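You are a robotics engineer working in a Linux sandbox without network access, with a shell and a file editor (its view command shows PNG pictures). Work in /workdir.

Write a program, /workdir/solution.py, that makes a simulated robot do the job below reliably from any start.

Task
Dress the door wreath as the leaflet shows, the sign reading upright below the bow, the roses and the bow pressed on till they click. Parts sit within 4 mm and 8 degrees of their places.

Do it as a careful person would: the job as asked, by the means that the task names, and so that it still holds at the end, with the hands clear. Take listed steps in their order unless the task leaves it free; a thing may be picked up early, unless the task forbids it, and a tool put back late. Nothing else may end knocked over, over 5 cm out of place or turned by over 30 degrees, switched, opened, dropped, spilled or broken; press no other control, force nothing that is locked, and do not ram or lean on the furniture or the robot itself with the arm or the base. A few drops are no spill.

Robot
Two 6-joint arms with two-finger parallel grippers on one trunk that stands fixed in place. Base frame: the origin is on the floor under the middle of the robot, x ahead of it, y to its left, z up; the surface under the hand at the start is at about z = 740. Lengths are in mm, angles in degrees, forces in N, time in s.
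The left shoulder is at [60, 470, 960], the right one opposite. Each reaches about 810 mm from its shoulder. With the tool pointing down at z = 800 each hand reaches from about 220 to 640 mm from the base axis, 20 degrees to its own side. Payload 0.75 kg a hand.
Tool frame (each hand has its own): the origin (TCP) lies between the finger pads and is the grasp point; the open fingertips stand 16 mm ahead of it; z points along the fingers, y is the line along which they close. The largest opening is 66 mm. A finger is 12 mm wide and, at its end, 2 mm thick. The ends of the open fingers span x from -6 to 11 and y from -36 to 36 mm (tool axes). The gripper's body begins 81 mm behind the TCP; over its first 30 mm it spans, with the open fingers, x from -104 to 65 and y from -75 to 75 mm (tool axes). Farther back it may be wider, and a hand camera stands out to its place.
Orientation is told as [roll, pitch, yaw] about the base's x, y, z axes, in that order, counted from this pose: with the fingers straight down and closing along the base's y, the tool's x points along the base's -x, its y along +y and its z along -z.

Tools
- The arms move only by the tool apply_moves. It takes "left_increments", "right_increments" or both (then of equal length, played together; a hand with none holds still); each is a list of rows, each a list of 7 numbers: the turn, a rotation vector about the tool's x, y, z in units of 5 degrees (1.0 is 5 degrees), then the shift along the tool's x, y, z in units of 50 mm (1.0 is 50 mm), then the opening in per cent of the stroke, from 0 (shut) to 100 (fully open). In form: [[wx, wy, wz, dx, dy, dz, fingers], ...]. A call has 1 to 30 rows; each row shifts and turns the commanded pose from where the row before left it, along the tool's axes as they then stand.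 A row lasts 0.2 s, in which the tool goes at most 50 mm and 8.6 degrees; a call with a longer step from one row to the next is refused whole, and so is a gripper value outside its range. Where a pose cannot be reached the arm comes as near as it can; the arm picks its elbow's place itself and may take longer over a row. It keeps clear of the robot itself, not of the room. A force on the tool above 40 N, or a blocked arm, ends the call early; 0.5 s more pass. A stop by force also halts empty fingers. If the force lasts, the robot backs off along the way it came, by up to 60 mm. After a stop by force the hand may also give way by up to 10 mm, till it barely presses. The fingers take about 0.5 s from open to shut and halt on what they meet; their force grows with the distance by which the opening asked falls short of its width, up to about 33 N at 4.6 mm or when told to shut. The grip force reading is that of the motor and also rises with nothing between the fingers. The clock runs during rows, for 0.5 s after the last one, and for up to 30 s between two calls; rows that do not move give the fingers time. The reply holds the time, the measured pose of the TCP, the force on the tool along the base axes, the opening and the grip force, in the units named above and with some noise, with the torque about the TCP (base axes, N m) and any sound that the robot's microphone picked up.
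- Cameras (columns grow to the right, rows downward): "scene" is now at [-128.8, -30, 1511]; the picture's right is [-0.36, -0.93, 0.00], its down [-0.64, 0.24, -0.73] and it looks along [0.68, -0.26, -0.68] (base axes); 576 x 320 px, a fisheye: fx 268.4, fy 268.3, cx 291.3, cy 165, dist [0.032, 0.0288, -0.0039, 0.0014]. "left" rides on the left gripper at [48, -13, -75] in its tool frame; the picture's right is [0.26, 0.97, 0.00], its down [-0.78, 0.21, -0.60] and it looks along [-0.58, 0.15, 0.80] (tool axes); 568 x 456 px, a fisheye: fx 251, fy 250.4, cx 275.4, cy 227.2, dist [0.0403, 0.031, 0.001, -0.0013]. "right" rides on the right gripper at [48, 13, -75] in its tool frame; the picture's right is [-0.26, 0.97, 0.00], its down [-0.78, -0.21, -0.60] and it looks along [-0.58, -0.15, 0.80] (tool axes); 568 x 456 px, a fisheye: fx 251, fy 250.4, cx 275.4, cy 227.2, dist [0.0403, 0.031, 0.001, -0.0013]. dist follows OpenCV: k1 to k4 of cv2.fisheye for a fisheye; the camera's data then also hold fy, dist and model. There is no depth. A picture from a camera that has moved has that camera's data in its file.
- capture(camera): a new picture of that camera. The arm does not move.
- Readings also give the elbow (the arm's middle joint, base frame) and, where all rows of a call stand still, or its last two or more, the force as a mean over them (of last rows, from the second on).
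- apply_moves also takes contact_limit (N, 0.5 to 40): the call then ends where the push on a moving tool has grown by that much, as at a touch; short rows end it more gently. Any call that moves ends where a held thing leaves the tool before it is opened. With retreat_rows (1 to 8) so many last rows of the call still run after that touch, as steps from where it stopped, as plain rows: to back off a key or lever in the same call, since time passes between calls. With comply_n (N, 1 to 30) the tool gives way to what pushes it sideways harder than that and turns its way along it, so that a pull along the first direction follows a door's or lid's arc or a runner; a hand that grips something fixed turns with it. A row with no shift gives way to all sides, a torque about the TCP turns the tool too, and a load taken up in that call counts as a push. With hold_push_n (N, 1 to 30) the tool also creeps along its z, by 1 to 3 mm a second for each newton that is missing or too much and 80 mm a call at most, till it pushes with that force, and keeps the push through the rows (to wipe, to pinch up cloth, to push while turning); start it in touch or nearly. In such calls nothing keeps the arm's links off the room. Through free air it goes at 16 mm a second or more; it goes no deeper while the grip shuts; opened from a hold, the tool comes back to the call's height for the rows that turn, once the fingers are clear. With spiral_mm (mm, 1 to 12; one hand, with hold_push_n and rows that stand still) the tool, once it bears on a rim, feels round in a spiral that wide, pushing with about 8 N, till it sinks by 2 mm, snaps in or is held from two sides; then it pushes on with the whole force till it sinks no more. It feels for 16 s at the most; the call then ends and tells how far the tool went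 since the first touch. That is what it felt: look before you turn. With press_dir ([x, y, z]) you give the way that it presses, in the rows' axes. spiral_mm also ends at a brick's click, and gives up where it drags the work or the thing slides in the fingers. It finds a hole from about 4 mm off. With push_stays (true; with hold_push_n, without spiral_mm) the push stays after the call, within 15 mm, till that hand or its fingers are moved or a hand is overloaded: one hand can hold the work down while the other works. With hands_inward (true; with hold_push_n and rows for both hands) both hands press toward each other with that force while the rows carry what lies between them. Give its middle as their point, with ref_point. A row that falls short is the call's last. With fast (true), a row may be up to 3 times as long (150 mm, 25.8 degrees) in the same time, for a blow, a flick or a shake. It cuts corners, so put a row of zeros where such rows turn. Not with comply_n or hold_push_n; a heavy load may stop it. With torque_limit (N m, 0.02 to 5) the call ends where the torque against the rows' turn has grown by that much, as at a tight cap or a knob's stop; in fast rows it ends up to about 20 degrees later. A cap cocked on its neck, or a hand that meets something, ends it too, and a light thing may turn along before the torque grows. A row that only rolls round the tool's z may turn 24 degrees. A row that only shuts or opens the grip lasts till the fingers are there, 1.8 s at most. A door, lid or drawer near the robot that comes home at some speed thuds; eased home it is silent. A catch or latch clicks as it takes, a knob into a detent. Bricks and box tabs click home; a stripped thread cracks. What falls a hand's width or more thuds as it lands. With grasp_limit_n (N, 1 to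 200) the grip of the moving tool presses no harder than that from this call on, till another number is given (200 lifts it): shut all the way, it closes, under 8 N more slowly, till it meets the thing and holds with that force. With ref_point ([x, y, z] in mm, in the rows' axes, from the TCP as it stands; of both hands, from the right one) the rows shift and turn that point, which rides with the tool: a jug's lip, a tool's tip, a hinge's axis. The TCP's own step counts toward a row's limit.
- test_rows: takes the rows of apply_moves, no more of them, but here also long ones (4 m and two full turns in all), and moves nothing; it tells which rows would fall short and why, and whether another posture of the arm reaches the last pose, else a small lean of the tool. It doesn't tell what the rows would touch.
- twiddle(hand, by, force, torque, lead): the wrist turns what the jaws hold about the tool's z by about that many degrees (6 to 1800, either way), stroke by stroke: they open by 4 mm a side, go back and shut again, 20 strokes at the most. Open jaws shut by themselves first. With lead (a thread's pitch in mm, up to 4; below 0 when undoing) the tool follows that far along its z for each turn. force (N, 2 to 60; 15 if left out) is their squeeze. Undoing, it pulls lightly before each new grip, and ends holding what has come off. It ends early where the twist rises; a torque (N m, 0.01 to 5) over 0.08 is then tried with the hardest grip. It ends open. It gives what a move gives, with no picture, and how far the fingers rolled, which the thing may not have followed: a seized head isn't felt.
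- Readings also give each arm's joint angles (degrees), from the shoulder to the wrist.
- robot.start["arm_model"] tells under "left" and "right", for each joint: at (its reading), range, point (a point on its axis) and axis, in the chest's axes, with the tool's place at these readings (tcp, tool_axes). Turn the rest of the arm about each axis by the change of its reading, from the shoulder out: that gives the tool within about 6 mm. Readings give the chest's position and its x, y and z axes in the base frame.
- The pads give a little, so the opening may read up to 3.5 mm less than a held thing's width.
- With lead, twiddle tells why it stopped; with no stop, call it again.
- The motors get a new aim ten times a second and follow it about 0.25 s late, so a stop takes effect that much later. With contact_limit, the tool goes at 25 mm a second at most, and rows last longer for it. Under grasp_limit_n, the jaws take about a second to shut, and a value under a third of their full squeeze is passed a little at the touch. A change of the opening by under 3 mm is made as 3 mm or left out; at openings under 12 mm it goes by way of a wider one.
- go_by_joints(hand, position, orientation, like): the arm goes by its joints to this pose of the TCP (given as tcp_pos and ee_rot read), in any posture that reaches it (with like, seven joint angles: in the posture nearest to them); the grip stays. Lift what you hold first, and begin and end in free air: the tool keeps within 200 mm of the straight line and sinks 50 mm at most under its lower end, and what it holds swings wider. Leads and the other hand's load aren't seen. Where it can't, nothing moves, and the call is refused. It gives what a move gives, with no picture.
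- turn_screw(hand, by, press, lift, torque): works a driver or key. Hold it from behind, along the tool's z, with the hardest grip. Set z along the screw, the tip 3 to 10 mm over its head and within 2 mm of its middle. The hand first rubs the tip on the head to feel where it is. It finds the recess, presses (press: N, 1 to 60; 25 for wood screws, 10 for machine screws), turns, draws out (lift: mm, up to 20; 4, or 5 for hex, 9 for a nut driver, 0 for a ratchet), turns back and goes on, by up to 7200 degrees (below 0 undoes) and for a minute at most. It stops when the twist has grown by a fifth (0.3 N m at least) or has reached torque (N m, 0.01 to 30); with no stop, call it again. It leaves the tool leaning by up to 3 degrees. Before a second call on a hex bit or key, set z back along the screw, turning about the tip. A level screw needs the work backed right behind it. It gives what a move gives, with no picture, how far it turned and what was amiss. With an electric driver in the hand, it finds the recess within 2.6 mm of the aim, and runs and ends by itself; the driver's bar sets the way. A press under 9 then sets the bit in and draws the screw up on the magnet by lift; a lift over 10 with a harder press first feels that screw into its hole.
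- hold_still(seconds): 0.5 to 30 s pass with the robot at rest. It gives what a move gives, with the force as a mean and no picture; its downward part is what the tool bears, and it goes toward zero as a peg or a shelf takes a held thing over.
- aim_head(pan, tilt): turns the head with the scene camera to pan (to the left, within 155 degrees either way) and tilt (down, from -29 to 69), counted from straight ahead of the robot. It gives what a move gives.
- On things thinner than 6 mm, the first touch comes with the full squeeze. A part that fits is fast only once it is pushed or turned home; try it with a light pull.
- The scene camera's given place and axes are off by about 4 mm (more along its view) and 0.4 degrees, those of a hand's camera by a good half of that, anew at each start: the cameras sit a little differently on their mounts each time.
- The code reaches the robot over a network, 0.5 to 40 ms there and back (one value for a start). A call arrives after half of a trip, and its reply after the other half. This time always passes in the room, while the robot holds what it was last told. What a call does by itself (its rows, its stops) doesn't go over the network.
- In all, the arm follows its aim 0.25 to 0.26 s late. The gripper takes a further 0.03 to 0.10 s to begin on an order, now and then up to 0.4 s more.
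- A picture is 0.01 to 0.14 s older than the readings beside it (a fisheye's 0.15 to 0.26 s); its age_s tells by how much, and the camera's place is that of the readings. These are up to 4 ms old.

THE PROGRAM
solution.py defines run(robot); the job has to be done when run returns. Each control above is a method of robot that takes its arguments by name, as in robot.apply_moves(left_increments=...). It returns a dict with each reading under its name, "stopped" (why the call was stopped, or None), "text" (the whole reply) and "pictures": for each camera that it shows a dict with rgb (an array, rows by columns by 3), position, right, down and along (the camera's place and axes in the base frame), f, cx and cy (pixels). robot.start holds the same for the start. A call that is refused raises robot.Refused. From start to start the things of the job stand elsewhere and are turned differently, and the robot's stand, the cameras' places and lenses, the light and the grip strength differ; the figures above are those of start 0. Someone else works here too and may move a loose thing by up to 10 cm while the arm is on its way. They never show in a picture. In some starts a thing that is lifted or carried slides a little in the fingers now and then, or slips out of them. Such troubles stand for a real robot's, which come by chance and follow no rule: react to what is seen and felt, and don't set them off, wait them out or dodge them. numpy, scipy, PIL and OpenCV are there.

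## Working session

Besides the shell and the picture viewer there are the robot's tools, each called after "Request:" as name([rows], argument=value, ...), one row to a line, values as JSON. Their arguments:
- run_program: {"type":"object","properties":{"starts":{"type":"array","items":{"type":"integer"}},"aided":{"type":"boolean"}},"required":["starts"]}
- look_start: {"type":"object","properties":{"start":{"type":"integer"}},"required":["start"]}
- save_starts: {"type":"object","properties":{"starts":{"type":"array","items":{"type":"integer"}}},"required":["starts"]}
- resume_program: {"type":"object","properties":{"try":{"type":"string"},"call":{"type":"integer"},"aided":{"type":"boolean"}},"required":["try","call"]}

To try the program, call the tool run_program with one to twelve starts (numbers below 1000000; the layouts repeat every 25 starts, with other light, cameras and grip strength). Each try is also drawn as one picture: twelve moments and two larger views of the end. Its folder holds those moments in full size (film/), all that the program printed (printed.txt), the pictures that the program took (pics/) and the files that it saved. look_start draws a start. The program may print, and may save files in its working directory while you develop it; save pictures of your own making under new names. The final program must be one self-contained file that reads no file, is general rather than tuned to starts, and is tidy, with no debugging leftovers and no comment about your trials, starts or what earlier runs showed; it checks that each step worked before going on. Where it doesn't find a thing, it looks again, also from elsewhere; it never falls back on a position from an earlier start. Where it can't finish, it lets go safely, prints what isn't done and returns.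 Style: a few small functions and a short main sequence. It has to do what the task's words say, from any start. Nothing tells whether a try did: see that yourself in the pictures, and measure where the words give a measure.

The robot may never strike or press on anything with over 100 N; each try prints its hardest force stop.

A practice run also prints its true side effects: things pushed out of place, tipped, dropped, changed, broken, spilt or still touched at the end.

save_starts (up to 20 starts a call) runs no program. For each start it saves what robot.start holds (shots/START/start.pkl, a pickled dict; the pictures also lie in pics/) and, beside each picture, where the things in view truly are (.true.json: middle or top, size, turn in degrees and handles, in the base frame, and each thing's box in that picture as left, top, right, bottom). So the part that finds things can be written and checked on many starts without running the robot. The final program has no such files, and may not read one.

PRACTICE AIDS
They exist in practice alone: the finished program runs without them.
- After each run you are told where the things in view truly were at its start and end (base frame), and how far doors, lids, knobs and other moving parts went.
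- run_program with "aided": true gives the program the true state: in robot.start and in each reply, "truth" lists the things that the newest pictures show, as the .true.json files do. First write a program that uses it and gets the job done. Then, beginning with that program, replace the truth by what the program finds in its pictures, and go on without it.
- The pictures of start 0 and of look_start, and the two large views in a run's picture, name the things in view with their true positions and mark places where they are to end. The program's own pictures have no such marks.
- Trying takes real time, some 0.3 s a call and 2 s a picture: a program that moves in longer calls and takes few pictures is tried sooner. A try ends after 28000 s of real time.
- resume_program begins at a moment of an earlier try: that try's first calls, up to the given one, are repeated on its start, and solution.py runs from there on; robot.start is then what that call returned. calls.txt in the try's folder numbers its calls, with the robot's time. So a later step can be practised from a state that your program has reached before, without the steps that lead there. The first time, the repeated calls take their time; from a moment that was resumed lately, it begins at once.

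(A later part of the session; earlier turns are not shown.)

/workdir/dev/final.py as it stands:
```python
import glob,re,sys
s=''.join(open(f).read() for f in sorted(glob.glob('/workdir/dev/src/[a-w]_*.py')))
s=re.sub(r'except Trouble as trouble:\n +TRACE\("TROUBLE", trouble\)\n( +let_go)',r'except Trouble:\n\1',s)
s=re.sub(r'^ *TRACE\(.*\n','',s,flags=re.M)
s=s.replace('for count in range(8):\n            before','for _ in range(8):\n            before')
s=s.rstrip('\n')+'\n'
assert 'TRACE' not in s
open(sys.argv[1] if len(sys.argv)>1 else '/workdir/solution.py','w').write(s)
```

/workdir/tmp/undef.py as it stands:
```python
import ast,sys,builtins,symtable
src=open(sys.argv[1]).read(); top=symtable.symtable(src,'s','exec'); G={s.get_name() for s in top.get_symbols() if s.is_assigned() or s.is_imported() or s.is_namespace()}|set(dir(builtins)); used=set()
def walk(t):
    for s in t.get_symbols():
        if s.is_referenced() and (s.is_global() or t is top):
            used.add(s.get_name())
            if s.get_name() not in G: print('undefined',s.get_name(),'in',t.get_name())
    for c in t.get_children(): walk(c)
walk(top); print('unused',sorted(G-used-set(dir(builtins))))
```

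Request:
run_program(starts=[90,115,123,126,147,149,127,131,136,138], aided=true)

```text
start 90: the program ran to its end; ended at 4194 s after 2700 calls; force stops 0; side effects: wr white3 is still touched; picture: runs/056_start90/film.png
truly, at the start (base frame, mm): vine ring middle [490.0, 80.0, 772.0], turned -90.0 degrees; leaf rosette middle [664.0, 445.0, 754.0], turned -23.0 degrees; leaf rosette middle [617.0, 291.0, 754.0], turned -65.0 degrees; leaf rosette middle [522.0, 437.0, 754.0], turned 82.0 degrees; leaf rosette middle [504.0, 294.0, 754.0], turned -15.0 degrees; welcome sign middle [380.0, 345.0, 761.0], turned -90.0 degrees; hanging loop middle [600.0, -115.0, 754.0], turned -118.0 degrees; red rose head middle [346.0, -96.0, 771.0], turned 113.0 degrees; red rose head middle [456.0, -187.0, 771.0], turned 121.0 degrees; red rose head middle [585.0, -381.0, 762.0], turned -70.0 degrees; red rose head middle [351.0, -178.0, 771.0], turned -11.0 degrees; white rose head middle [297.0, -256.0, 758.0], turned -135.0 degrees; white rose head middle [450.0, -110.0, 769.0], turned -90.0 degrees; white rose head middle [399.0, -374.0, 760.0], turned -3.0 degrees; gold bow middle [748.0, -226.0, 754.0], turned -145.0 degrees; wreath board middle [495.0, 80.0, 749.0], turned -90.0 degrees
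truly, at the end (base frame, mm): vine ring middle [438.0, 56.0, 772.0], turned -92.0 degrees; leaf rosette middle [511.0, 121.0, 780.0], turned -93.0 degrees; leaf rosette middle [503.0, -18.0, 780.0], turned -164.0 degrees; leaf rosette middle [373.0, 132.0, 780.0], turned 45.0 degrees; leaf rosette middle [369.0, -15.0, 780.0], turned -35.0 degrees; welcome sign middle [439.0, 56.0, 777.0], turned -92.0 degrees; hanging loop middle [570.0, 56.0, 777.0], turned -85.0 degrees; red rose head middle [383.0, 53.0, 780.0], turned -18.0 degrees; red rose head middle [511.0, 124.0, 808.0], turned 69.0 degrees; red rose head middle [507.0, -17.0, 808.0], turned -81.0 degrees; red rose head middle [370.0, 129.0, 808.0], turned -72.0 degrees; white rose head middle [338.0, 59.0, 807.0], turned 69.0 degrees; white rose head middle [442.0, 156.0, 807.0], turned -141.0 degrees; white rose head middle [435.0, -43.0, 808.0], turned -46.0 degrees; gold bow middle [748.0, -226.0, 754.0], turned -145.0 degrees; wreath board middle [495.0, 80.0, 749.0], turned -90.0 degrees
290 the fingers did not close on the leaf as they should
759 dropped the hanging loop
896 dropped the red rose
1062 something is in the way of the left hand
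1320 something is in the way of the right hand
1466 the fingers did not close on the leaf as they should
1536 something is in the way of the left hand
1639 something is in the way of the right hand
1708 something is in the way of the right hand
1777 something is in the way of the right hand
1918 something is in the way of the left hand
2014 something is in the way of the right hand
2145 something is in the way of the left hand
2209 something is in the way of the left hand
2389 the white rose would not go onto its peg
2513 the white rose would not go onto its peg
2654 dropped the white rose
7, in press_home
    arm.press(found, force)
    ~~~~~~~~~^^^^^^^^^^^^^^
  File "solution.py", line 234, in press
    self.send([q + DROOP + SLACK * self.way - force * levers / STIFFNESS], rest=1)
    ~~~~~~~~~^^^^^^^^^^^^^^^^^^^^^^^^^^^^^^^^^^^^^^^^^^^^^^^^^^^^^^^^^^^^^^^^^^^^^
  File "solution.py", line 184, in send
    reply = self.robot.apply_moves(**{self.name + "_increments": rows[first:first + 30]}, **options)
  File "solution.py", line 1787, in call
    assert STATE['n']<KEEP.get('limit',2700),'too many calls'
           ^^^^^^^^^^^^^^^^^^^^^^^^^^^^^^^^^
AssertionError: too many calls

start 115: the program ran to its end; ended at 4305 s after 2700 calls; force stops 0; side effects: none; picture: runs/056_start115/film.png
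truly, at the start (base frame, mm): vine ring middle [490.0, 80.0, 772.0], turned -90.0 degrees; leaf rosette middle [664.0, 445.0, 754.0], turned -23.0 degrees; leaf rosette middle [617.0, 291.0, 754.0], turned -65.0 degrees; leaf rosette middle [522.0, 437.0, 754.0], turned 82.0 degrees; leaf rosette middle [504.0, 294.0, 754.0], turned -15.0 degrees; welcome sign middle [380.0, 345.0, 761.0], turned -90.0 degrees; hanging loop middle [600.0, -115.0, 754.0], turned -118.0 degrees; red rose head middle [346.0, -96.0, 771.0], turned 113.0 degrees; red rose head middle [456.0, -187.0, 771.0], turned 121.0 degrees; red rose head middle [585.0, -381.0, 762.0], turned -70.0 degrees; red rose head middle [351.0, -178.0, 771.0], turned -11.0 degrees; white rose head middle [297.0, -256.0, 758.0], turned -135.0 degrees; white rose head middle [450.0, -110.0, 769.0], turned -90.0 degrees; white rose head middle [399.0, -374.0, 760.0], turned -3.0 degrees; gold bow middle [748.0, -226.0, 754.0], turned -145.0 degrees; wreath board middle [495.0, 80.0, 749.0], turned -90.0 degrees
truly, at the end (base frame, mm): vine ring middle [412.0, 39.0, 772.0], turned -86.0 degrees; leaf rosette middle [478.0, 111.0, 780.0], turned -87.0 degrees; leaf rosette middle [487.0, -31.0, 781.0], turned -87.0 degrees; leaf rosette middle [339.0, 109.0, 780.0], turned 58.0 degrees; leaf rosette middle [351.0, -37.0, 780.0], turned -13.0 degrees; welcome sign middle [412.0, 40.0, 777.0], turned -86.0 degrees; hanging loop middle [575.0, -5.0, 754.0], turned -113.0 degrees; red rose head middle [477.0, 115.0, 808.0], turned 115.0 degrees; red rose head middle [487.0, -26.0, 808.0], turned 75.0 degrees; red rose head middle [346.0, -36.0, 808.0], turned -20.0 degrees; red rose head middle [336.0,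 105.0, 808.0], turned -70.0 degrees; white rose head middle [312.0, 32.0, 807.0], turned 131.0 degrees; white rose head middle [439.0, -35.0, 797.0], turned -115.0 degrees; white rose head middle [405.0, 139.0, 807.0], turned -76.0 degrees; gold bow middle [748.0, -226.0, 754.0], turned -145.0 degrees; folded pink t-shirt middle [495.0, 625.0, 771.0], turned -89.0 degrees
638 the hanging loop is no longer where it was
708 dropped the hanging loop
738 something is in the way of the left hand
791 something is in the way of the left hand
843 something is in the way of the left hand
894 something is in the way of the left hand
943 something is in the way of the left hand
994 something is in the way of the left hand
1319 dropped the red rose
1503 dropped the white rose
1556 the fingers did not close on the white rose as they should
1677 the white rose would not go onto its peg
1738 the white rose is no longer where it was
2061 no loose white rose is in sight
2136 the white rose is no longer where it was
2316 no loose white rose is in sight
2383 something is in the way of the left hand
2572 no loose white rose is in sight
 File "solution.py", line 809, in close_views
    return views_of(arm, [(target, swing, tilt) for swing, tilt in ((-40, 20), (40, 20), (0, 5))], distance)
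  File "solution.py", line 796, in views_of
    views.append(arm.look())
                 ~~~~~~~~^^
  File "solution.py", line 276, in look
    picture = self.robot.capture(camera=self.name)["pictures"][self.name]
              ~~~~~~~~~~~~~~~~~~^^^^^^^^^^^^^^^^^^
  File "solution.py", line 1787, in call
    assert STATE['n']<KEEP.get('limit',2700),'too many calls'
           ^^^^^^^^^^^^^^^^^^^^^^^^^^^^^^^^^
AssertionError: too many calls

start 123: the program ran to its end; ended at 4285 s after 2700 calls; force stops 0; side effects: none; picture: runs/056_start123/film.png
truly, at the start (base frame, mm): vine ring middle [516.0, 114.0, 772.0], turned -2.0 degrees; leaf rosette middle [641.0, 486.0, 754.0], turned -112.0 degrees; leaf rosette middle [608.0, 340.0, 754.0], turned -65.0 degrees; leaf rosette middle [493.0, 486.0, 754.0], turned -116.0 degrees; leaf rosette middle [495.0, 342.0, 754.0], turned -15.0 degrees; welcome sign middle [371.0, 392.0, 761.0], turned -90.0 degrees; hanging loop middle [329.0, 32.0, 753.0], turned -87.0 degrees; red rose head middle [358.0, -63.0, 771.0], turned -90.0 degrees; red rose head middle [491.0, -170.0, 771.0], turned 101.0 degrees; red rose head middle [360.0, -157.0, 771.0], turned 115.0 degrees; red rose head middle [590.0, -303.0, 762.0], turned 167.0 degrees; white rose head middle [505.0, -257.0, 769.0], turned 64.0 degrees; white rose head middle [574.0, -74.0, 769.0], turned 56.0 degrees; white rose head middle [382.0, -318.0, 760.0], turned 160.0 degrees; gold bow middle [601.0, -172.0, 763.0], turned -90.0 degrees; wreath board middle [487.0, 128.0, 749.0], turned -90.0 degrees
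truly, at the end (base frame, mm): vine ring middle [415.0, 74.0, 772.0], turned -88.0 degrees; leaf rosette middle [480.0, 146.0, 780.0], turned -162.0 degrees; leaf rosette middle [488.0, 2.0, 780.0], turned -89.0 degrees; leaf rosette middle [338.0, 142.0, 780.0], turned -160.0 degrees; leaf rosette middle [346.0, -3.0, 780.0], turned -87.0 degrees; welcome sign middle [416.0, 75.0, 777.0], turned -88.0 degrees; hanging loop middle [547.0, 79.0, 777.0], turned -86.0 degrees; red rose head middle [484.0, 147.0, 808.0], turned -88.0 degrees; red rose head middle [488.0, 6.0, 808.0], turned 165.0 degrees; red rose head middle [342.0, 143.0, 808.0], turned 54.0 degrees; red rose head middle [347.0, 1.0, 808.0], turned -168.0 degrees; white rose head middle [419.0, 24.0, 807.0], turned 101.0 degrees; white rose head middle [412.0, 174.0, 807.0], turned 47.0 degrees; white rose head middle [315.0, 71.0, 807.0], turned -35.0 degrees; gold bow middle [601.0, -172.0, 763.0], turned -90.0 degrees; wreath board middle [487.0, 128.0, 749.0], turned -90.0 degrees
760 dropped the hanging loop
992 dropped the red rose
1397 dropped the white rose
1666 no loose white rose is in sight
1824 no loose white rose is in sight
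1890 the white rose is out of reach
2074 the white rose is out of reach
2247 no loose white rose is in sight
2403 no loose white rose is in sight
2556 no loose white rose is in sight
2699 no loose white rose is in sight
^
  File "solution.py", line 1697, in mount
    let_go(bench)
    ~~~~~~^^^^^^^
  File "solution.py", line 1400, in let_go
    arm.fingers(66)
    ~~~~~~~~~~~^^^^
  File "solution.py", line 270, in fingers
    self.send([], rest=1, **options)
    ~~~~~~~~~^^^^^^^^^^^^^^^^^^^^^^^
  File "solution.py", line 184, in send
    reply = self.robot.apply_moves(**{self.name + "_increments": rows[first:first + 30]}, **options)
  File "solution.py", line 1787, in call
    assert STATE['n']<KEEP.get('limit',2700),'too many calls'
           ^^^^^^^^^^^^^^^^^^^^^^^^^^^^^^^^^
AssertionError: too many calls

start 126: the program ran to its end; ended at 4178 s after 2700 calls; force stops 0; side effects: wr bow is still touched; picture: runs/056_start126/film.png
truly, at the start (base frame, mm): vine ring middle [562.0, 23.0, 772.0], turned 4.0 degrees; leaf rosette middle [688.0, 370.0, 754.0], turned -157.0 degrees; leaf rosette middle [656.0, 238.0, 754.0], turned -65.0 degrees; leaf rosette middle [542.0, 359.0, 754.0], turned -40.0 degrees; leaf rosette middle [543.0, 241.0, 754.0], turned -15.0 degrees; welcome sign middle [419.0, 292.0, 761.0], turned -90.0 degrees; hanging loop middle [652.0, -173.0, 754.0], turned -90.0 degrees; red rose head middle [373.0, -3.0, 771.0], turned 155.0 degrees; red rose head middle [490.0, -248.0, 771.0], turned -90.0 degrees; red rose head middle [438.0, -428.0, 762.0], turned 168.0 degrees; red rose head middle [567.0, -266.0, 771.0], turned 92.0 degrees; white rose head middle [370.0, -236.0, 769.0], turned 0.0 degrees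; white rose head middle [553.0, -152.0, 769.0], turned -96.0 degrees; white rose head middle [487.0, -333.0, 769.0], turned -90.0 degrees; gold bow middle [674.0, -387.0, 758.0], turned 64.0 degrees; wreath board middle [534.0, 27.0, 749.0], turned -90.0 degrees
truly, at the end (base frame, mm): vine ring middle [469.0, -11.0, 772.0], turned -86.0 degrees; leaf rosette middle [530.0, 62.0, 780.0], turned -157.0 degrees; leaf rosette middle [540.0, -78.0, 780.0], turned -155.0 degrees; leaf rosette middle [393.0, 51.0, 780.0], turned -86.0 degrees; leaf rosette middle [404.0, -90.0, 780.0], turned -78.0 degrees; welcome sign middle [469.0, -12.0, 777.0], turned -86.0 degrees; hanging loop middle [600.0, -4.0, 777.0], turned -89.0 degrees; red rose head middle [534.0, 64.0, 808.0], turned 134.0 degrees; red rose head middle [393.0, 54.0, 808.0], turned -7.0 degrees; red rose head middle [403.0, -87.0, 808.0], turned -149.0 degrees; red rose head middle [544.0, -77.0, 808.0], turned 82.0 degrees; white rose head middle [329.0, -201.0, 761.0], turned -112.0 degrees; white rose head middle [462.0, 89.0, 807.0], turned -122.0 degrees; white rose head middle [369.0, -18.0, 807.0], turned -24.0 degrees; gold bow middle [528.0, -293.0, 763.0], turned 30.0 degrees; folded pink t-shirt middle [545.0, 575.0, 771.0], turned -89.0 degrees
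741 the fingers did not close on the peg as they should
824 dropped the hanging loop
849 something is in the way of the right hand
1118 dropped the red rose
1352 the fingers did not close on the leaf as they should
1656 dropped the white rose
1927 the white rose is out of reach
2031 the white rose is out of reach
2119 the white rose is out of reach
2152 the white rose is out of reach
2258 the white rose is out of reach
2346 the white rose is out of reach
2379 the white rose is out of reach
2467 the white rose is out of reach
ift(step[:3, 3] * f, rotvec(step) * f)) for f in shares], pace, free)
    ~~~~~~~~~~~^^^^^^^^^^^^^^^^^^^^^^^^^^^^^^^^^^^^^^^^^^^^^^^^^^^^^^^^^^^^^^^^^^^^^^^^^^^^^^^^^^^^^^^^^^^^
  File "solution.py", line 198, in follow
    self.send(commands, pace)
    ~~~~~~~~~^^^^^^^^^^^^^^^^
  File "solution.py", line 184, in send
    reply = self.robot.apply_moves(**{self.name + "_increments": rows[first:first + 30]}, **options)
  File "solution.py", line 1787, in call
    assert STATE['n']<KEEP.get('limit',2700),'too many calls'
           ^^^^^^^^^^^^^^^^^^^^^^^^^^^^^^^^^
AssertionError: too many calls

start 147: the program ran to its end; ended at 4396 s after 2700 calls; force stops 0; side effects: wr red2 is still touched; picture: runs/056_start147/film.png
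truly, at the start (base frame, mm): vine ring middle [490.0, 30.0, 772.0], turned -90.0 degrees; leaf rosette middle [724.0, 384.0, 745.0], turned -134.0 degrees; leaf rosette middle [646.0, 230.0, 754.0], turned 14.0 degrees; leaf rosette middle [481.0, 395.0, 754.0], turned -168.0 degrees; leaf rosette middle [528.0, 245.0, 754.0], turned -3.0 degrees; welcome sign middle [380.0, 295.0, 761.0], turned -90.0 degrees; hanging loop middle [597.0, -184.0, 754.0], turned 37.0 degrees; red rose head middle [365.0, -160.0, 771.0], turned -90.0 degrees; red rose head middle [445.0, -272.0, 771.0], turned 129.0 degrees; red rose head middle [313.0, -411.0, 762.0], turned 18.0 degrees; red rose head middle [570.0, -389.0, 760.0], turned -57.0 degrees; white rose head middle [296.0, -231.0, 758.0], turned 83.0 degrees; white rose head middle [502.0, -150.0, 769.0], turned -150.0 degrees; white rose head middle [449.0, -418.0, 760.0], turned -78.0 degrees; gold bow middle [684.0, -319.0, 764.0], turned -102.0 degrees; wreath board middle [495.0, 30.0, 749.0], turned -90.0 degrees
truly, at the end (base frame, mm): vine ring middle [432.0, 1.0, 772.0], turned -82.0 degrees; leaf rosette middle [490.0, 83.0, 780.0], turned 132.0 degrees; leaf rosette middle [514.0, -63.0, 780.0], turned -33.0 degrees; leaf rosette middle [349.0, 64.0, 780.0], turned 133.0 degrees; leaf rosette middle [375.0, -79.0, 780.0], turned -8.0 degrees; welcome sign middle [431.0, 1.0, 777.0], turned -82.0 degrees; hanging loop middle [590.0, -27.0, 754.0], turned -83.0 degrees; red rose head middle [492.0, 80.0, 808.0], turned -9.0 degrees; red rose head middle [512.0, -60.0, 810.0], turned -161.0 degrees; red rose head middle [352.0, 61.0, 808.0], turned -172.0 degrees; red rose head middle [371.0, -79.0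, 808.0], turned -66.0 degrees; white rose head middle [296.0, -231.0, 758.0], turned 84.0 degrees; white rose head middle [470.0, 2.0, 769.0], turned 82.0 degrees; white rose head middle [418.0, 100.0, 807.0], turned 62.0 degrees; gold bow middle [684.0, -319.0, 764.0], turned -102.0 degrees; wreath board middle [495.0, 31.0, 749.0], turned -90.0 degrees
697 dropped the hanging loop
730 the fingers did not close on the hanging loop as they should
779 something is in the way of the right hand
830 something is in the way of the right hand
878 something is in the way of the right hand
927 something is in the way of the right hand
976 something is in the way of the right hand
1027 something is in the way of the right hand
1235 the red rose would not go onto its peg
1582 dropped the red rose
1825 dropped the white rose
1975 something is in the way of the right hand
2089 something is in the way of the left hand
2143 something is in the way of the right hand
2245 something is in the way of the right hand
2297 something is in the way of the right hand
2447 something is in the way of the left hand
2538 something is in the way of the right hand
2598 the white rose is no longer where it was
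2653 something is in the way of the right hand
ution.py", line 1421, in carry
    pick(bench, arm, kind, pose, reach, grasp)
    ~~~~^^^^^^^^^^^^^^^^^^^^^^^^^^^^^^^^^^^^^^
  File "solution.py", line 1273, in pick
    view = arm.look()
  File "solution.py", line 275, in look
    self.send([], rest=1)
    ~~~~~~~~~^^^^^^^^^^^^
  File "solution.py", line 184, in send
    reply = self.robot.apply_moves(**{self.name + "_increments": rows[first:first + 30]}, **options)
  File "solution.py", line 1787, in call
    assert STATE['n']<KEEP.get('limit',2700),'too many calls'
           ^^^^^^^^^^^^^^^^^^^^^^^^^^^^^^^^^
AssertionError: too many calls

start 149: the program ran to its end; ended at 4326 s after 2696 calls; force stops 0; side effects: none; picture: runs/056_start149/film.png
truly, at the start (base frame, mm): vine ring middle [490.0, 30.0, 772.0], turned -90.0 degrees; leaf rosette middle [676.0, 329.0, 754.0], turned 127.0 degrees; leaf rosette middle [613.0, 212.0, 754.0], turned -96.0 degrees; leaf rosette middle [503.0, 362.0, 754.0], turned -40.0 degrees; leaf rosette middle [504.0, 244.0, 754.0], turned -15.0 degrees; welcome sign middle [380.0, 295.0, 761.0], turned -90.0 degrees; hanging loop middle [612.0, -170.0, 754.0], turned -90.0 degrees; red rose head middle [365.0, -160.0, 771.0], turned -90.0 degrees; red rose head middle [417.0, -263.0, 771.0], turned -90.0 degrees; red rose head middle [315.0, -434.0, 762.0], turned -137.0 degrees; red rose head middle [443.0, -423.0, 762.0], turned -76.0 degrees; white rose head middle [320.0, -91.0, 769.0], turned 168.0 degrees; white rose head middle [511.0, -170.0, 769.0], turned 151.0 degrees; white rose head middle [490.0, -325.0, 769.0], turned 161.0 degrees; gold bow middle [641.0, -376.0, 764.0], turned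 173.0 degrees; wreath board middle [495.0, 30.0, 749.0], turned -90.0 degrees
truly, at the end (base frame, mm): vine ring middle [426.0, 32.0, 772.0], turned -90.0 degrees; leaf rosette middle [494.0, 106.0, 780.0], turned 126.0 degrees; leaf rosette middle [493.0, -40.0, 780.0], turned -163.0 degrees; leaf rosette middle [356.0, 98.0, 780.0], turned -89.0 degrees; leaf rosette middle [359.0, -40.0, 780.0], turned -18.0 degrees; welcome sign middle [427.0, 33.0, 777.0], turned -90.0 degrees; hanging loop middle [559.0, 34.0, 779.0], turned -87.0 degrees; red rose head middle [497.0, 102.0, 808.0], turned -93.0 degrees; red rose head middle [356.0, 103.0, 808.0], turned 72.0 degrees; red rose head middle [356.0, -39.0, 808.0], turned -100.0 degrees; red rose head middle [497.0, -39.0, 808.0], turned 56.0 degrees; white rose head middle [383.0, 50.0, 769.0], turned 167.0 degrees; white rose head middle [326.0, 32.0, 807.0], turned -141.0 degrees; white rose head middle [427.0, 132.0, 807.0], turned -99.0 degrees; gold bow middle [514.0, 32.0, 800.0], turned -92.0 degrees; folded pink t-shirt middle [495.0, 575.0, 771.0], turned -89.0 degrees
635 dropped the hanging loop
764 dropped the red rose
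1166 dropped the white rose
1523 the fingers did not close on the white rose as they should
1689 the white rose is out of reach
1738 something is in the way of the right hand
1928 no loose white rose is in sight
2074 no loose white rose is in sight
2221 no loose white rose is in sight
2368 no loose white rose is in sight
2528 no loose white rose is in sight
Not done: the white rose on the right peg (no loose white rose is in sight).

start 127: the program ran to its end; ended at 3337 s after 2302 calls; force stops 0; side effects: none; picture: runs/056_start127/film.png
truly, at the start (base frame, mm): vine ring middle [490.0, -70.0, 772.0], turned -90.0 degrees; leaf rosette middle [632.0, 299.0, 754.0], turned 100.0 degrees; leaf rosette middle [617.0, 142.0, 754.0], turned -65.0 degrees; leaf rosette middle [502.0, 277.0, 754.0], turned -80.0 degrees; leaf rosette middle [504.0, 144.0, 754.0], turned -15.0 degrees; welcome sign middle [380.0, 195.0, 761.0], turned -90.0 degrees; hanging loop middle [612.0, -270.0, 754.0], turned -90.0 degrees; red rose head middle [365.0, -260.0, 771.0], turned -90.0 degrees; red rose head middle [450.0, -345.0, 771.0], turned -90.0 degrees; red rose head middle [322.0, -420.0, 771.0], turned -157.0 degrees; red rose head middle [566.0, -489.0, 759.0], turned 4.0 degrees; white rose head middle [534.0, -396.0, 769.0], turned 34.0 degrees; white rose head middle [463.0, -243.0, 769.0], turned -37.0 degrees; white rose head middle [393.0, -518.0, 760.0], turned -7.0 degrees; gold bow middle [724.0, -299.0, 754.0], turned 73.0 degrees; wreath board middle [495.0, -70.0, 749.0], turned -90.0 degrees
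truly, at the end (base frame, mm): vine ring middle [414.0, -54.0, 772.0], turned -88.0 degrees; leaf rosette middle [485.0, 23.0, 780.0], turned 58.0 degrees; leaf rosette middle [488.0, -127.0, 780.0], turned -85.0 degrees; leaf rosette middle [341.0, 10.0, 780.0], turned -88.0 degrees; leaf rosette middle [346.0, -131.0, 780.0], turned -91.0 degrees; welcome sign middle [415.0, -54.0, 777.0], turned -88.0 degrees; hanging loop middle [546.0, -51.0, 779.0], turned -92.0 degrees; red rose head middle [482.0, 19.0, 808.0], turned -161.0 degrees; red rose head middle [341.0, 14.0, 808.0], turned -41.0 degrees; red rose head middle [487.0, -122.0, 808.0], turned 110.0 degrees; red rose head middle [346.0, -127.0, 808.0], turned 82.0 degrees; white rose head middle [314.0, -58.0, 807.0], turned 40.0 degrees; white rose head middle [418.0, -154.0, 807.0], turned 18.0 degrees; white rose head middle [410.0, 46.0, 807.0], turned 134.0 degrees; gold bow middle [501.0, -51.0, 800.0], turned -88.0 degrees; folded pink t-shirt middle [495.0, 476.0, 771.0], turned -89.0 degrees
528 the leaf rosette is no longer where it was
760 dropped the hanging loop
1160 dropped the red rose
1413 dropped the white rose
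1518 the white rose would not go onto its peg
1702 the white rose would not go onto its peg
The wreath is dressed.

start 131: the program ran to its end; ended at 2492 s after 1780 calls; force stops 0; side effects: none; picture: runs/056_start131/film.png
truly, at the start (base frame, mm): vine ring middle [440.0, 80.0, 772.0], turned -90.0 degrees; leaf rosette middle [565.0, 411.0, 754.0], turned -90.0 degrees; leaf rosette middle [591.0, 298.0, 754.0], turned 119.0 degrees; leaf rosette middle [453.0, 412.0, 754.0], turned -40.0 degrees; leaf rosette middle [454.0, 294.0, 754.0], turned -15.0 degrees; welcome sign middle [330.0, 345.0, 761.0], turned -90.0 degrees; hanging loop middle [562.0, -120.0, 754.0], turned -90.0 degrees; red rose head middle [619.0, -24.0, 771.0], turned 59.0 degrees; red rose head middle [400.0, -195.0, 771.0], turned -90.0 degrees; red rose head middle [301.0, -263.0, 771.0], turned 124.0 degrees; red rose head middle [541.0, -340.0, 759.0], turned -6.0 degrees; white rose head middle [286.0, -398.0, 760.0], turned 97.0 degrees; white rose head middle [463.0, -117.0, 769.0], turned 155.0 degrees; white rose head middle [395.0, -366.0, 760.0], turned -16.0 degrees; gold bow middle [667.0, -282.0, 754.0], turned -167.0 degrees; wreath board middle [445.0, 80.0, 749.0], turned -90.0 degrees
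truly, at the end (base frame, mm): vine ring middle [380.0, 23.0, 772.0], turned -87.0 degrees; leaf rosette middle [302.0, 89.0, 780.0], turned -159.0 degrees; leaf rosette middle [451.0, -40.0, 780.0], turned 128.0 degrees; leaf rosette middle [447.0, 94.0, 780.0], turned -87.0 degrees; leaf rosette middle [317.0, -52.0, 780.0], turned -17.0 degrees; welcome sign middle [380.0, 23.0, 777.0], turned -87.0 degrees; hanging loop middle [512.0, 29.0, 779.0], turned -89.0 degrees; red rose head middle [446.0, 98.0, 808.0], turned 67.0 degrees; red rose head middle [305.0, 90.0, 808.0], turned 28.0 degrees; red rose head middle [313.0, -51.0, 808.0], turned 106.0 degrees; red rose head middle [454.0, -43.0, 808.0], turned 116.0 degrees; white rose head middle [385.0, -77.0, 807.0], turned -68.0 degrees; white rose head middle [374.0, 123.0, 807.0], turned 116.0 degrees; white rose head middle [280.0, 18.0, 807.0], turned 42.0 degrees; gold bow middle [467.0, 28.0, 800.0], turned -86.0 degrees; folded pink t-shirt middle [445.0, 625.0, 771.0], turned -89.0 degrees
350 the leaf rosette is no longer where it was
659 dropped the hanging loop
969 dropped the red rose
1464 dropped the white rose
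The wreath is dressed.

start 136: the program ran to its end; ended at 2675 s after 1896 calls; force stops 0; side effects: none; picture: runs/056_start136/film.png
truly, at the start (base frame, mm): vine ring middle [448.0, -31.0, 772.0], turned -89.0 degrees; leaf rosette middle [629.0, 233.0, 754.0], turned -149.0 degrees; leaf rosette middle [644.0, 74.0, 754.0], turned 40.0 degrees; leaf rosette middle [481.0, 344.0, 754.0], turned 70.0 degrees; leaf rosette middle [504.0, 194.0, 754.0], turned -15.0 degrees; welcome sign middle [380.0, 245.0, 761.0], turned -90.0 degrees; hanging loop middle [612.0, -220.0, 754.0], turned -90.0 degrees; red rose head middle [386.0, -208.0, 771.0], turned -177.0 degrees; red rose head middle [410.0, -471.0, 762.0], turned 15.0 degrees; red rose head middle [295.0, -411.0, 759.0], turned 160.0 degrees; red rose head middle [573.0, -489.0, 762.0], turned -12.0 degrees; white rose head middle [456.0, -284.0, 769.0], turned -130.0 degrees; white rose head middle [473.0, -209.0, 769.0], turned 93.0 degrees; white rose head middle [471.0, -372.0, 769.0], turned -90.0 degrees; gold bow middle [764.0, -366.0, 754.0], turned 23.0 degrees; wreath board middle [495.0, -20.0, 749.0], turned -90.0 degrees
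truly, at the end (base frame, mm): vine ring middle [423.0, -15.0, 772.0], turned -86.0 degrees; leaf rosette middle [485.0, 59.0, 780.0], turned -157.0 degrees; leaf rosette middle [501.0, -77.0, 780.0], turned 57.0 degrees; leaf rosette middle [350.0, 54.0, 780.0], turned 60.0 degrees; leaf rosette middle [361.0, -91.0, 780.0], turned -14.0 degrees; welcome sign middle [423.0, -15.0, 777.0], turned -86.0 degrees; hanging loop middle [554.0, -3.0, 779.0], turned -81.0 degrees; red rose head middle [488.0, 60.0, 808.0], turned 26.0 degrees; red rose head middle [498.0, -81.0, 808.0], turned 147.0 degrees; red rose head middle [347.0, 50.0, 808.0], turned 84.0 degrees; red rose head middle [357.0, -91.0, 808.0], turned 69.0 degrees; white rose head middle [323.0, -22.0, 807.0], turned -71.0 degrees; white rose head middle [430.0, -115.0, 807.0], turned 173.0 degrees; white rose head middle [416.0, 84.0, 807.0], turned -115.0 degrees; gold bow middle [510.0, -8.0, 800.0], turned -89.0 degrees; folded pink t-shirt middle [495.0, 526.0, 771.0], turned -89.0 degrees
626 dropped the hanging loop
806 dropped the red rose
1045 the fingers did not close on the leaf as they should
1275 dropped the white rose
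1575 the white rose would not go onto its peg
The wreath is dressed.

start 138: the program ran to its end; ended at 3627 s after 2345 calls; force stops 0; side effects: none; picture: runs/056_start138/film.png
truly, at the start (base frame, mm): vine ring middle [490.0, -20.0, 772.0], turned -90.0 degrees; leaf rosette middle [668.0, 348.0, 754.0], turned 98.0 degrees; leaf rosette middle [642.0, 173.0, 754.0], turned -139.0 degrees; leaf rosette middle [490.0, 345.0, 754.0], turned 176.0 degrees; leaf rosette middle [504.0, 194.0, 754.0], turned -15.0 degrees; welcome sign middle [380.0, 245.0, 761.0], turned -90.0 degrees; hanging loop middle [612.0, -220.0, 754.0], turned -90.0 degrees; red rose head middle [365.0, -210.0, 771.0], turned -90.0 degrees; red rose head middle [424.0, -294.0, 771.0], turned -120.0 degrees; red rose head middle [354.0, -440.0, 759.0], turned -173.0 degrees; red rose head middle [559.0, -517.0, 762.0], turned -171.0 degrees; white rose head middle [516.0, -291.0, 769.0], turned -86.0 degrees; white rose head middle [450.0, -210.0, 769.0], turned -90.0 degrees; white rose head middle [447.0, -380.0, 769.0], turned -90.0 degrees; gold bow middle [633.0, -332.0, 763.0], turned -167.0 degrees; wreath board middle [495.0, -20.0, 749.0], turned -90.0 degrees
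truly, at the end (base frame, mm): vine ring middle [397.0, -23.0, 772.0], turned -93.0 degrees; leaf rosette middle [474.0, 46.0, 780.0], turned 50.0 degrees; leaf rosette middle [459.0, -99.0, 780.0], turned -165.0 degrees; leaf rosette middle [329.0, 55.0, 780.0], turned 121.0 degrees; leaf rosette middle [323.0, -94.0, 780.0], turned -92.0 degrees; welcome sign middle [397.0, -23.0, 777.0], turned -93.0 degrees; hanging loop middle [529.0, -32.0, 779.0], turned -94.0 degrees; red rose head middle [472.0, 43.0, 808.0], turned -179.0 degrees; red rose head middle [331.0, 52.0, 808.0], turned -170.0 degrees; red rose head middle [464.0, -98.0, 808.0], turned 13.0 degrees; red rose head middle [322.0, -89.0, 808.0], turned -102.0 degrees; white rose head middle [297.0, -17.0, 807.0], turned 12.0 degrees; white rose head middle [403.0, 77.0, 807.0], turned -156.0 degrees; white rose head middle [391.0, -123.0, 807.0], turned -99.0 degrees; gold bow middle [484.0, -28.0, 800.0], turned -93.0 degrees; folded pink t-shirt middle [495.0, 525.0, 771.0], turned -89.0 degrees
637 dropped the hanging loop
667 something is in the way of the right hand
719 something is in the way of the right hand
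768 something is in the way of the right hand
818 something is in the way of the right hand
872 the fingers did not close on the hanging loop as they should
922 something is in the way of the right hand
974 something is in the way of the right hand
1218 dropped the red rose
1582 dropped the white rose
1711 something is in the way of the right hand
1761 something is in the way of the right hand
1811 something is in the way of the right hand
1866 something is in the way of the right hand
1922 something is in the way of the right hand
1976 the fingers did not close on the hanging loop as they should
2026 something is in the way of the right hand
2092 the hanging loop would not go onto its peg
2113 the bow did not get to its peg
Not done: the hanging loop on the top peg (something is in the way of the right hand).
```

```bash
cd /workdir && python3 dev/final.py && python3 tmp/undef.py solution.py; wc solution.py; grep -n "traceback\|TRACE\|open(" solution.py; awk 'length>140' solution.py
```

```text
unused ['run']
 1704 11141 83821 solution.py
            found = np.c_[slopes, np.tile(bias, (len(pixels), 1)), np.transpose(edges(view, features[owners], pixels, normals, reach)), doubt]
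```

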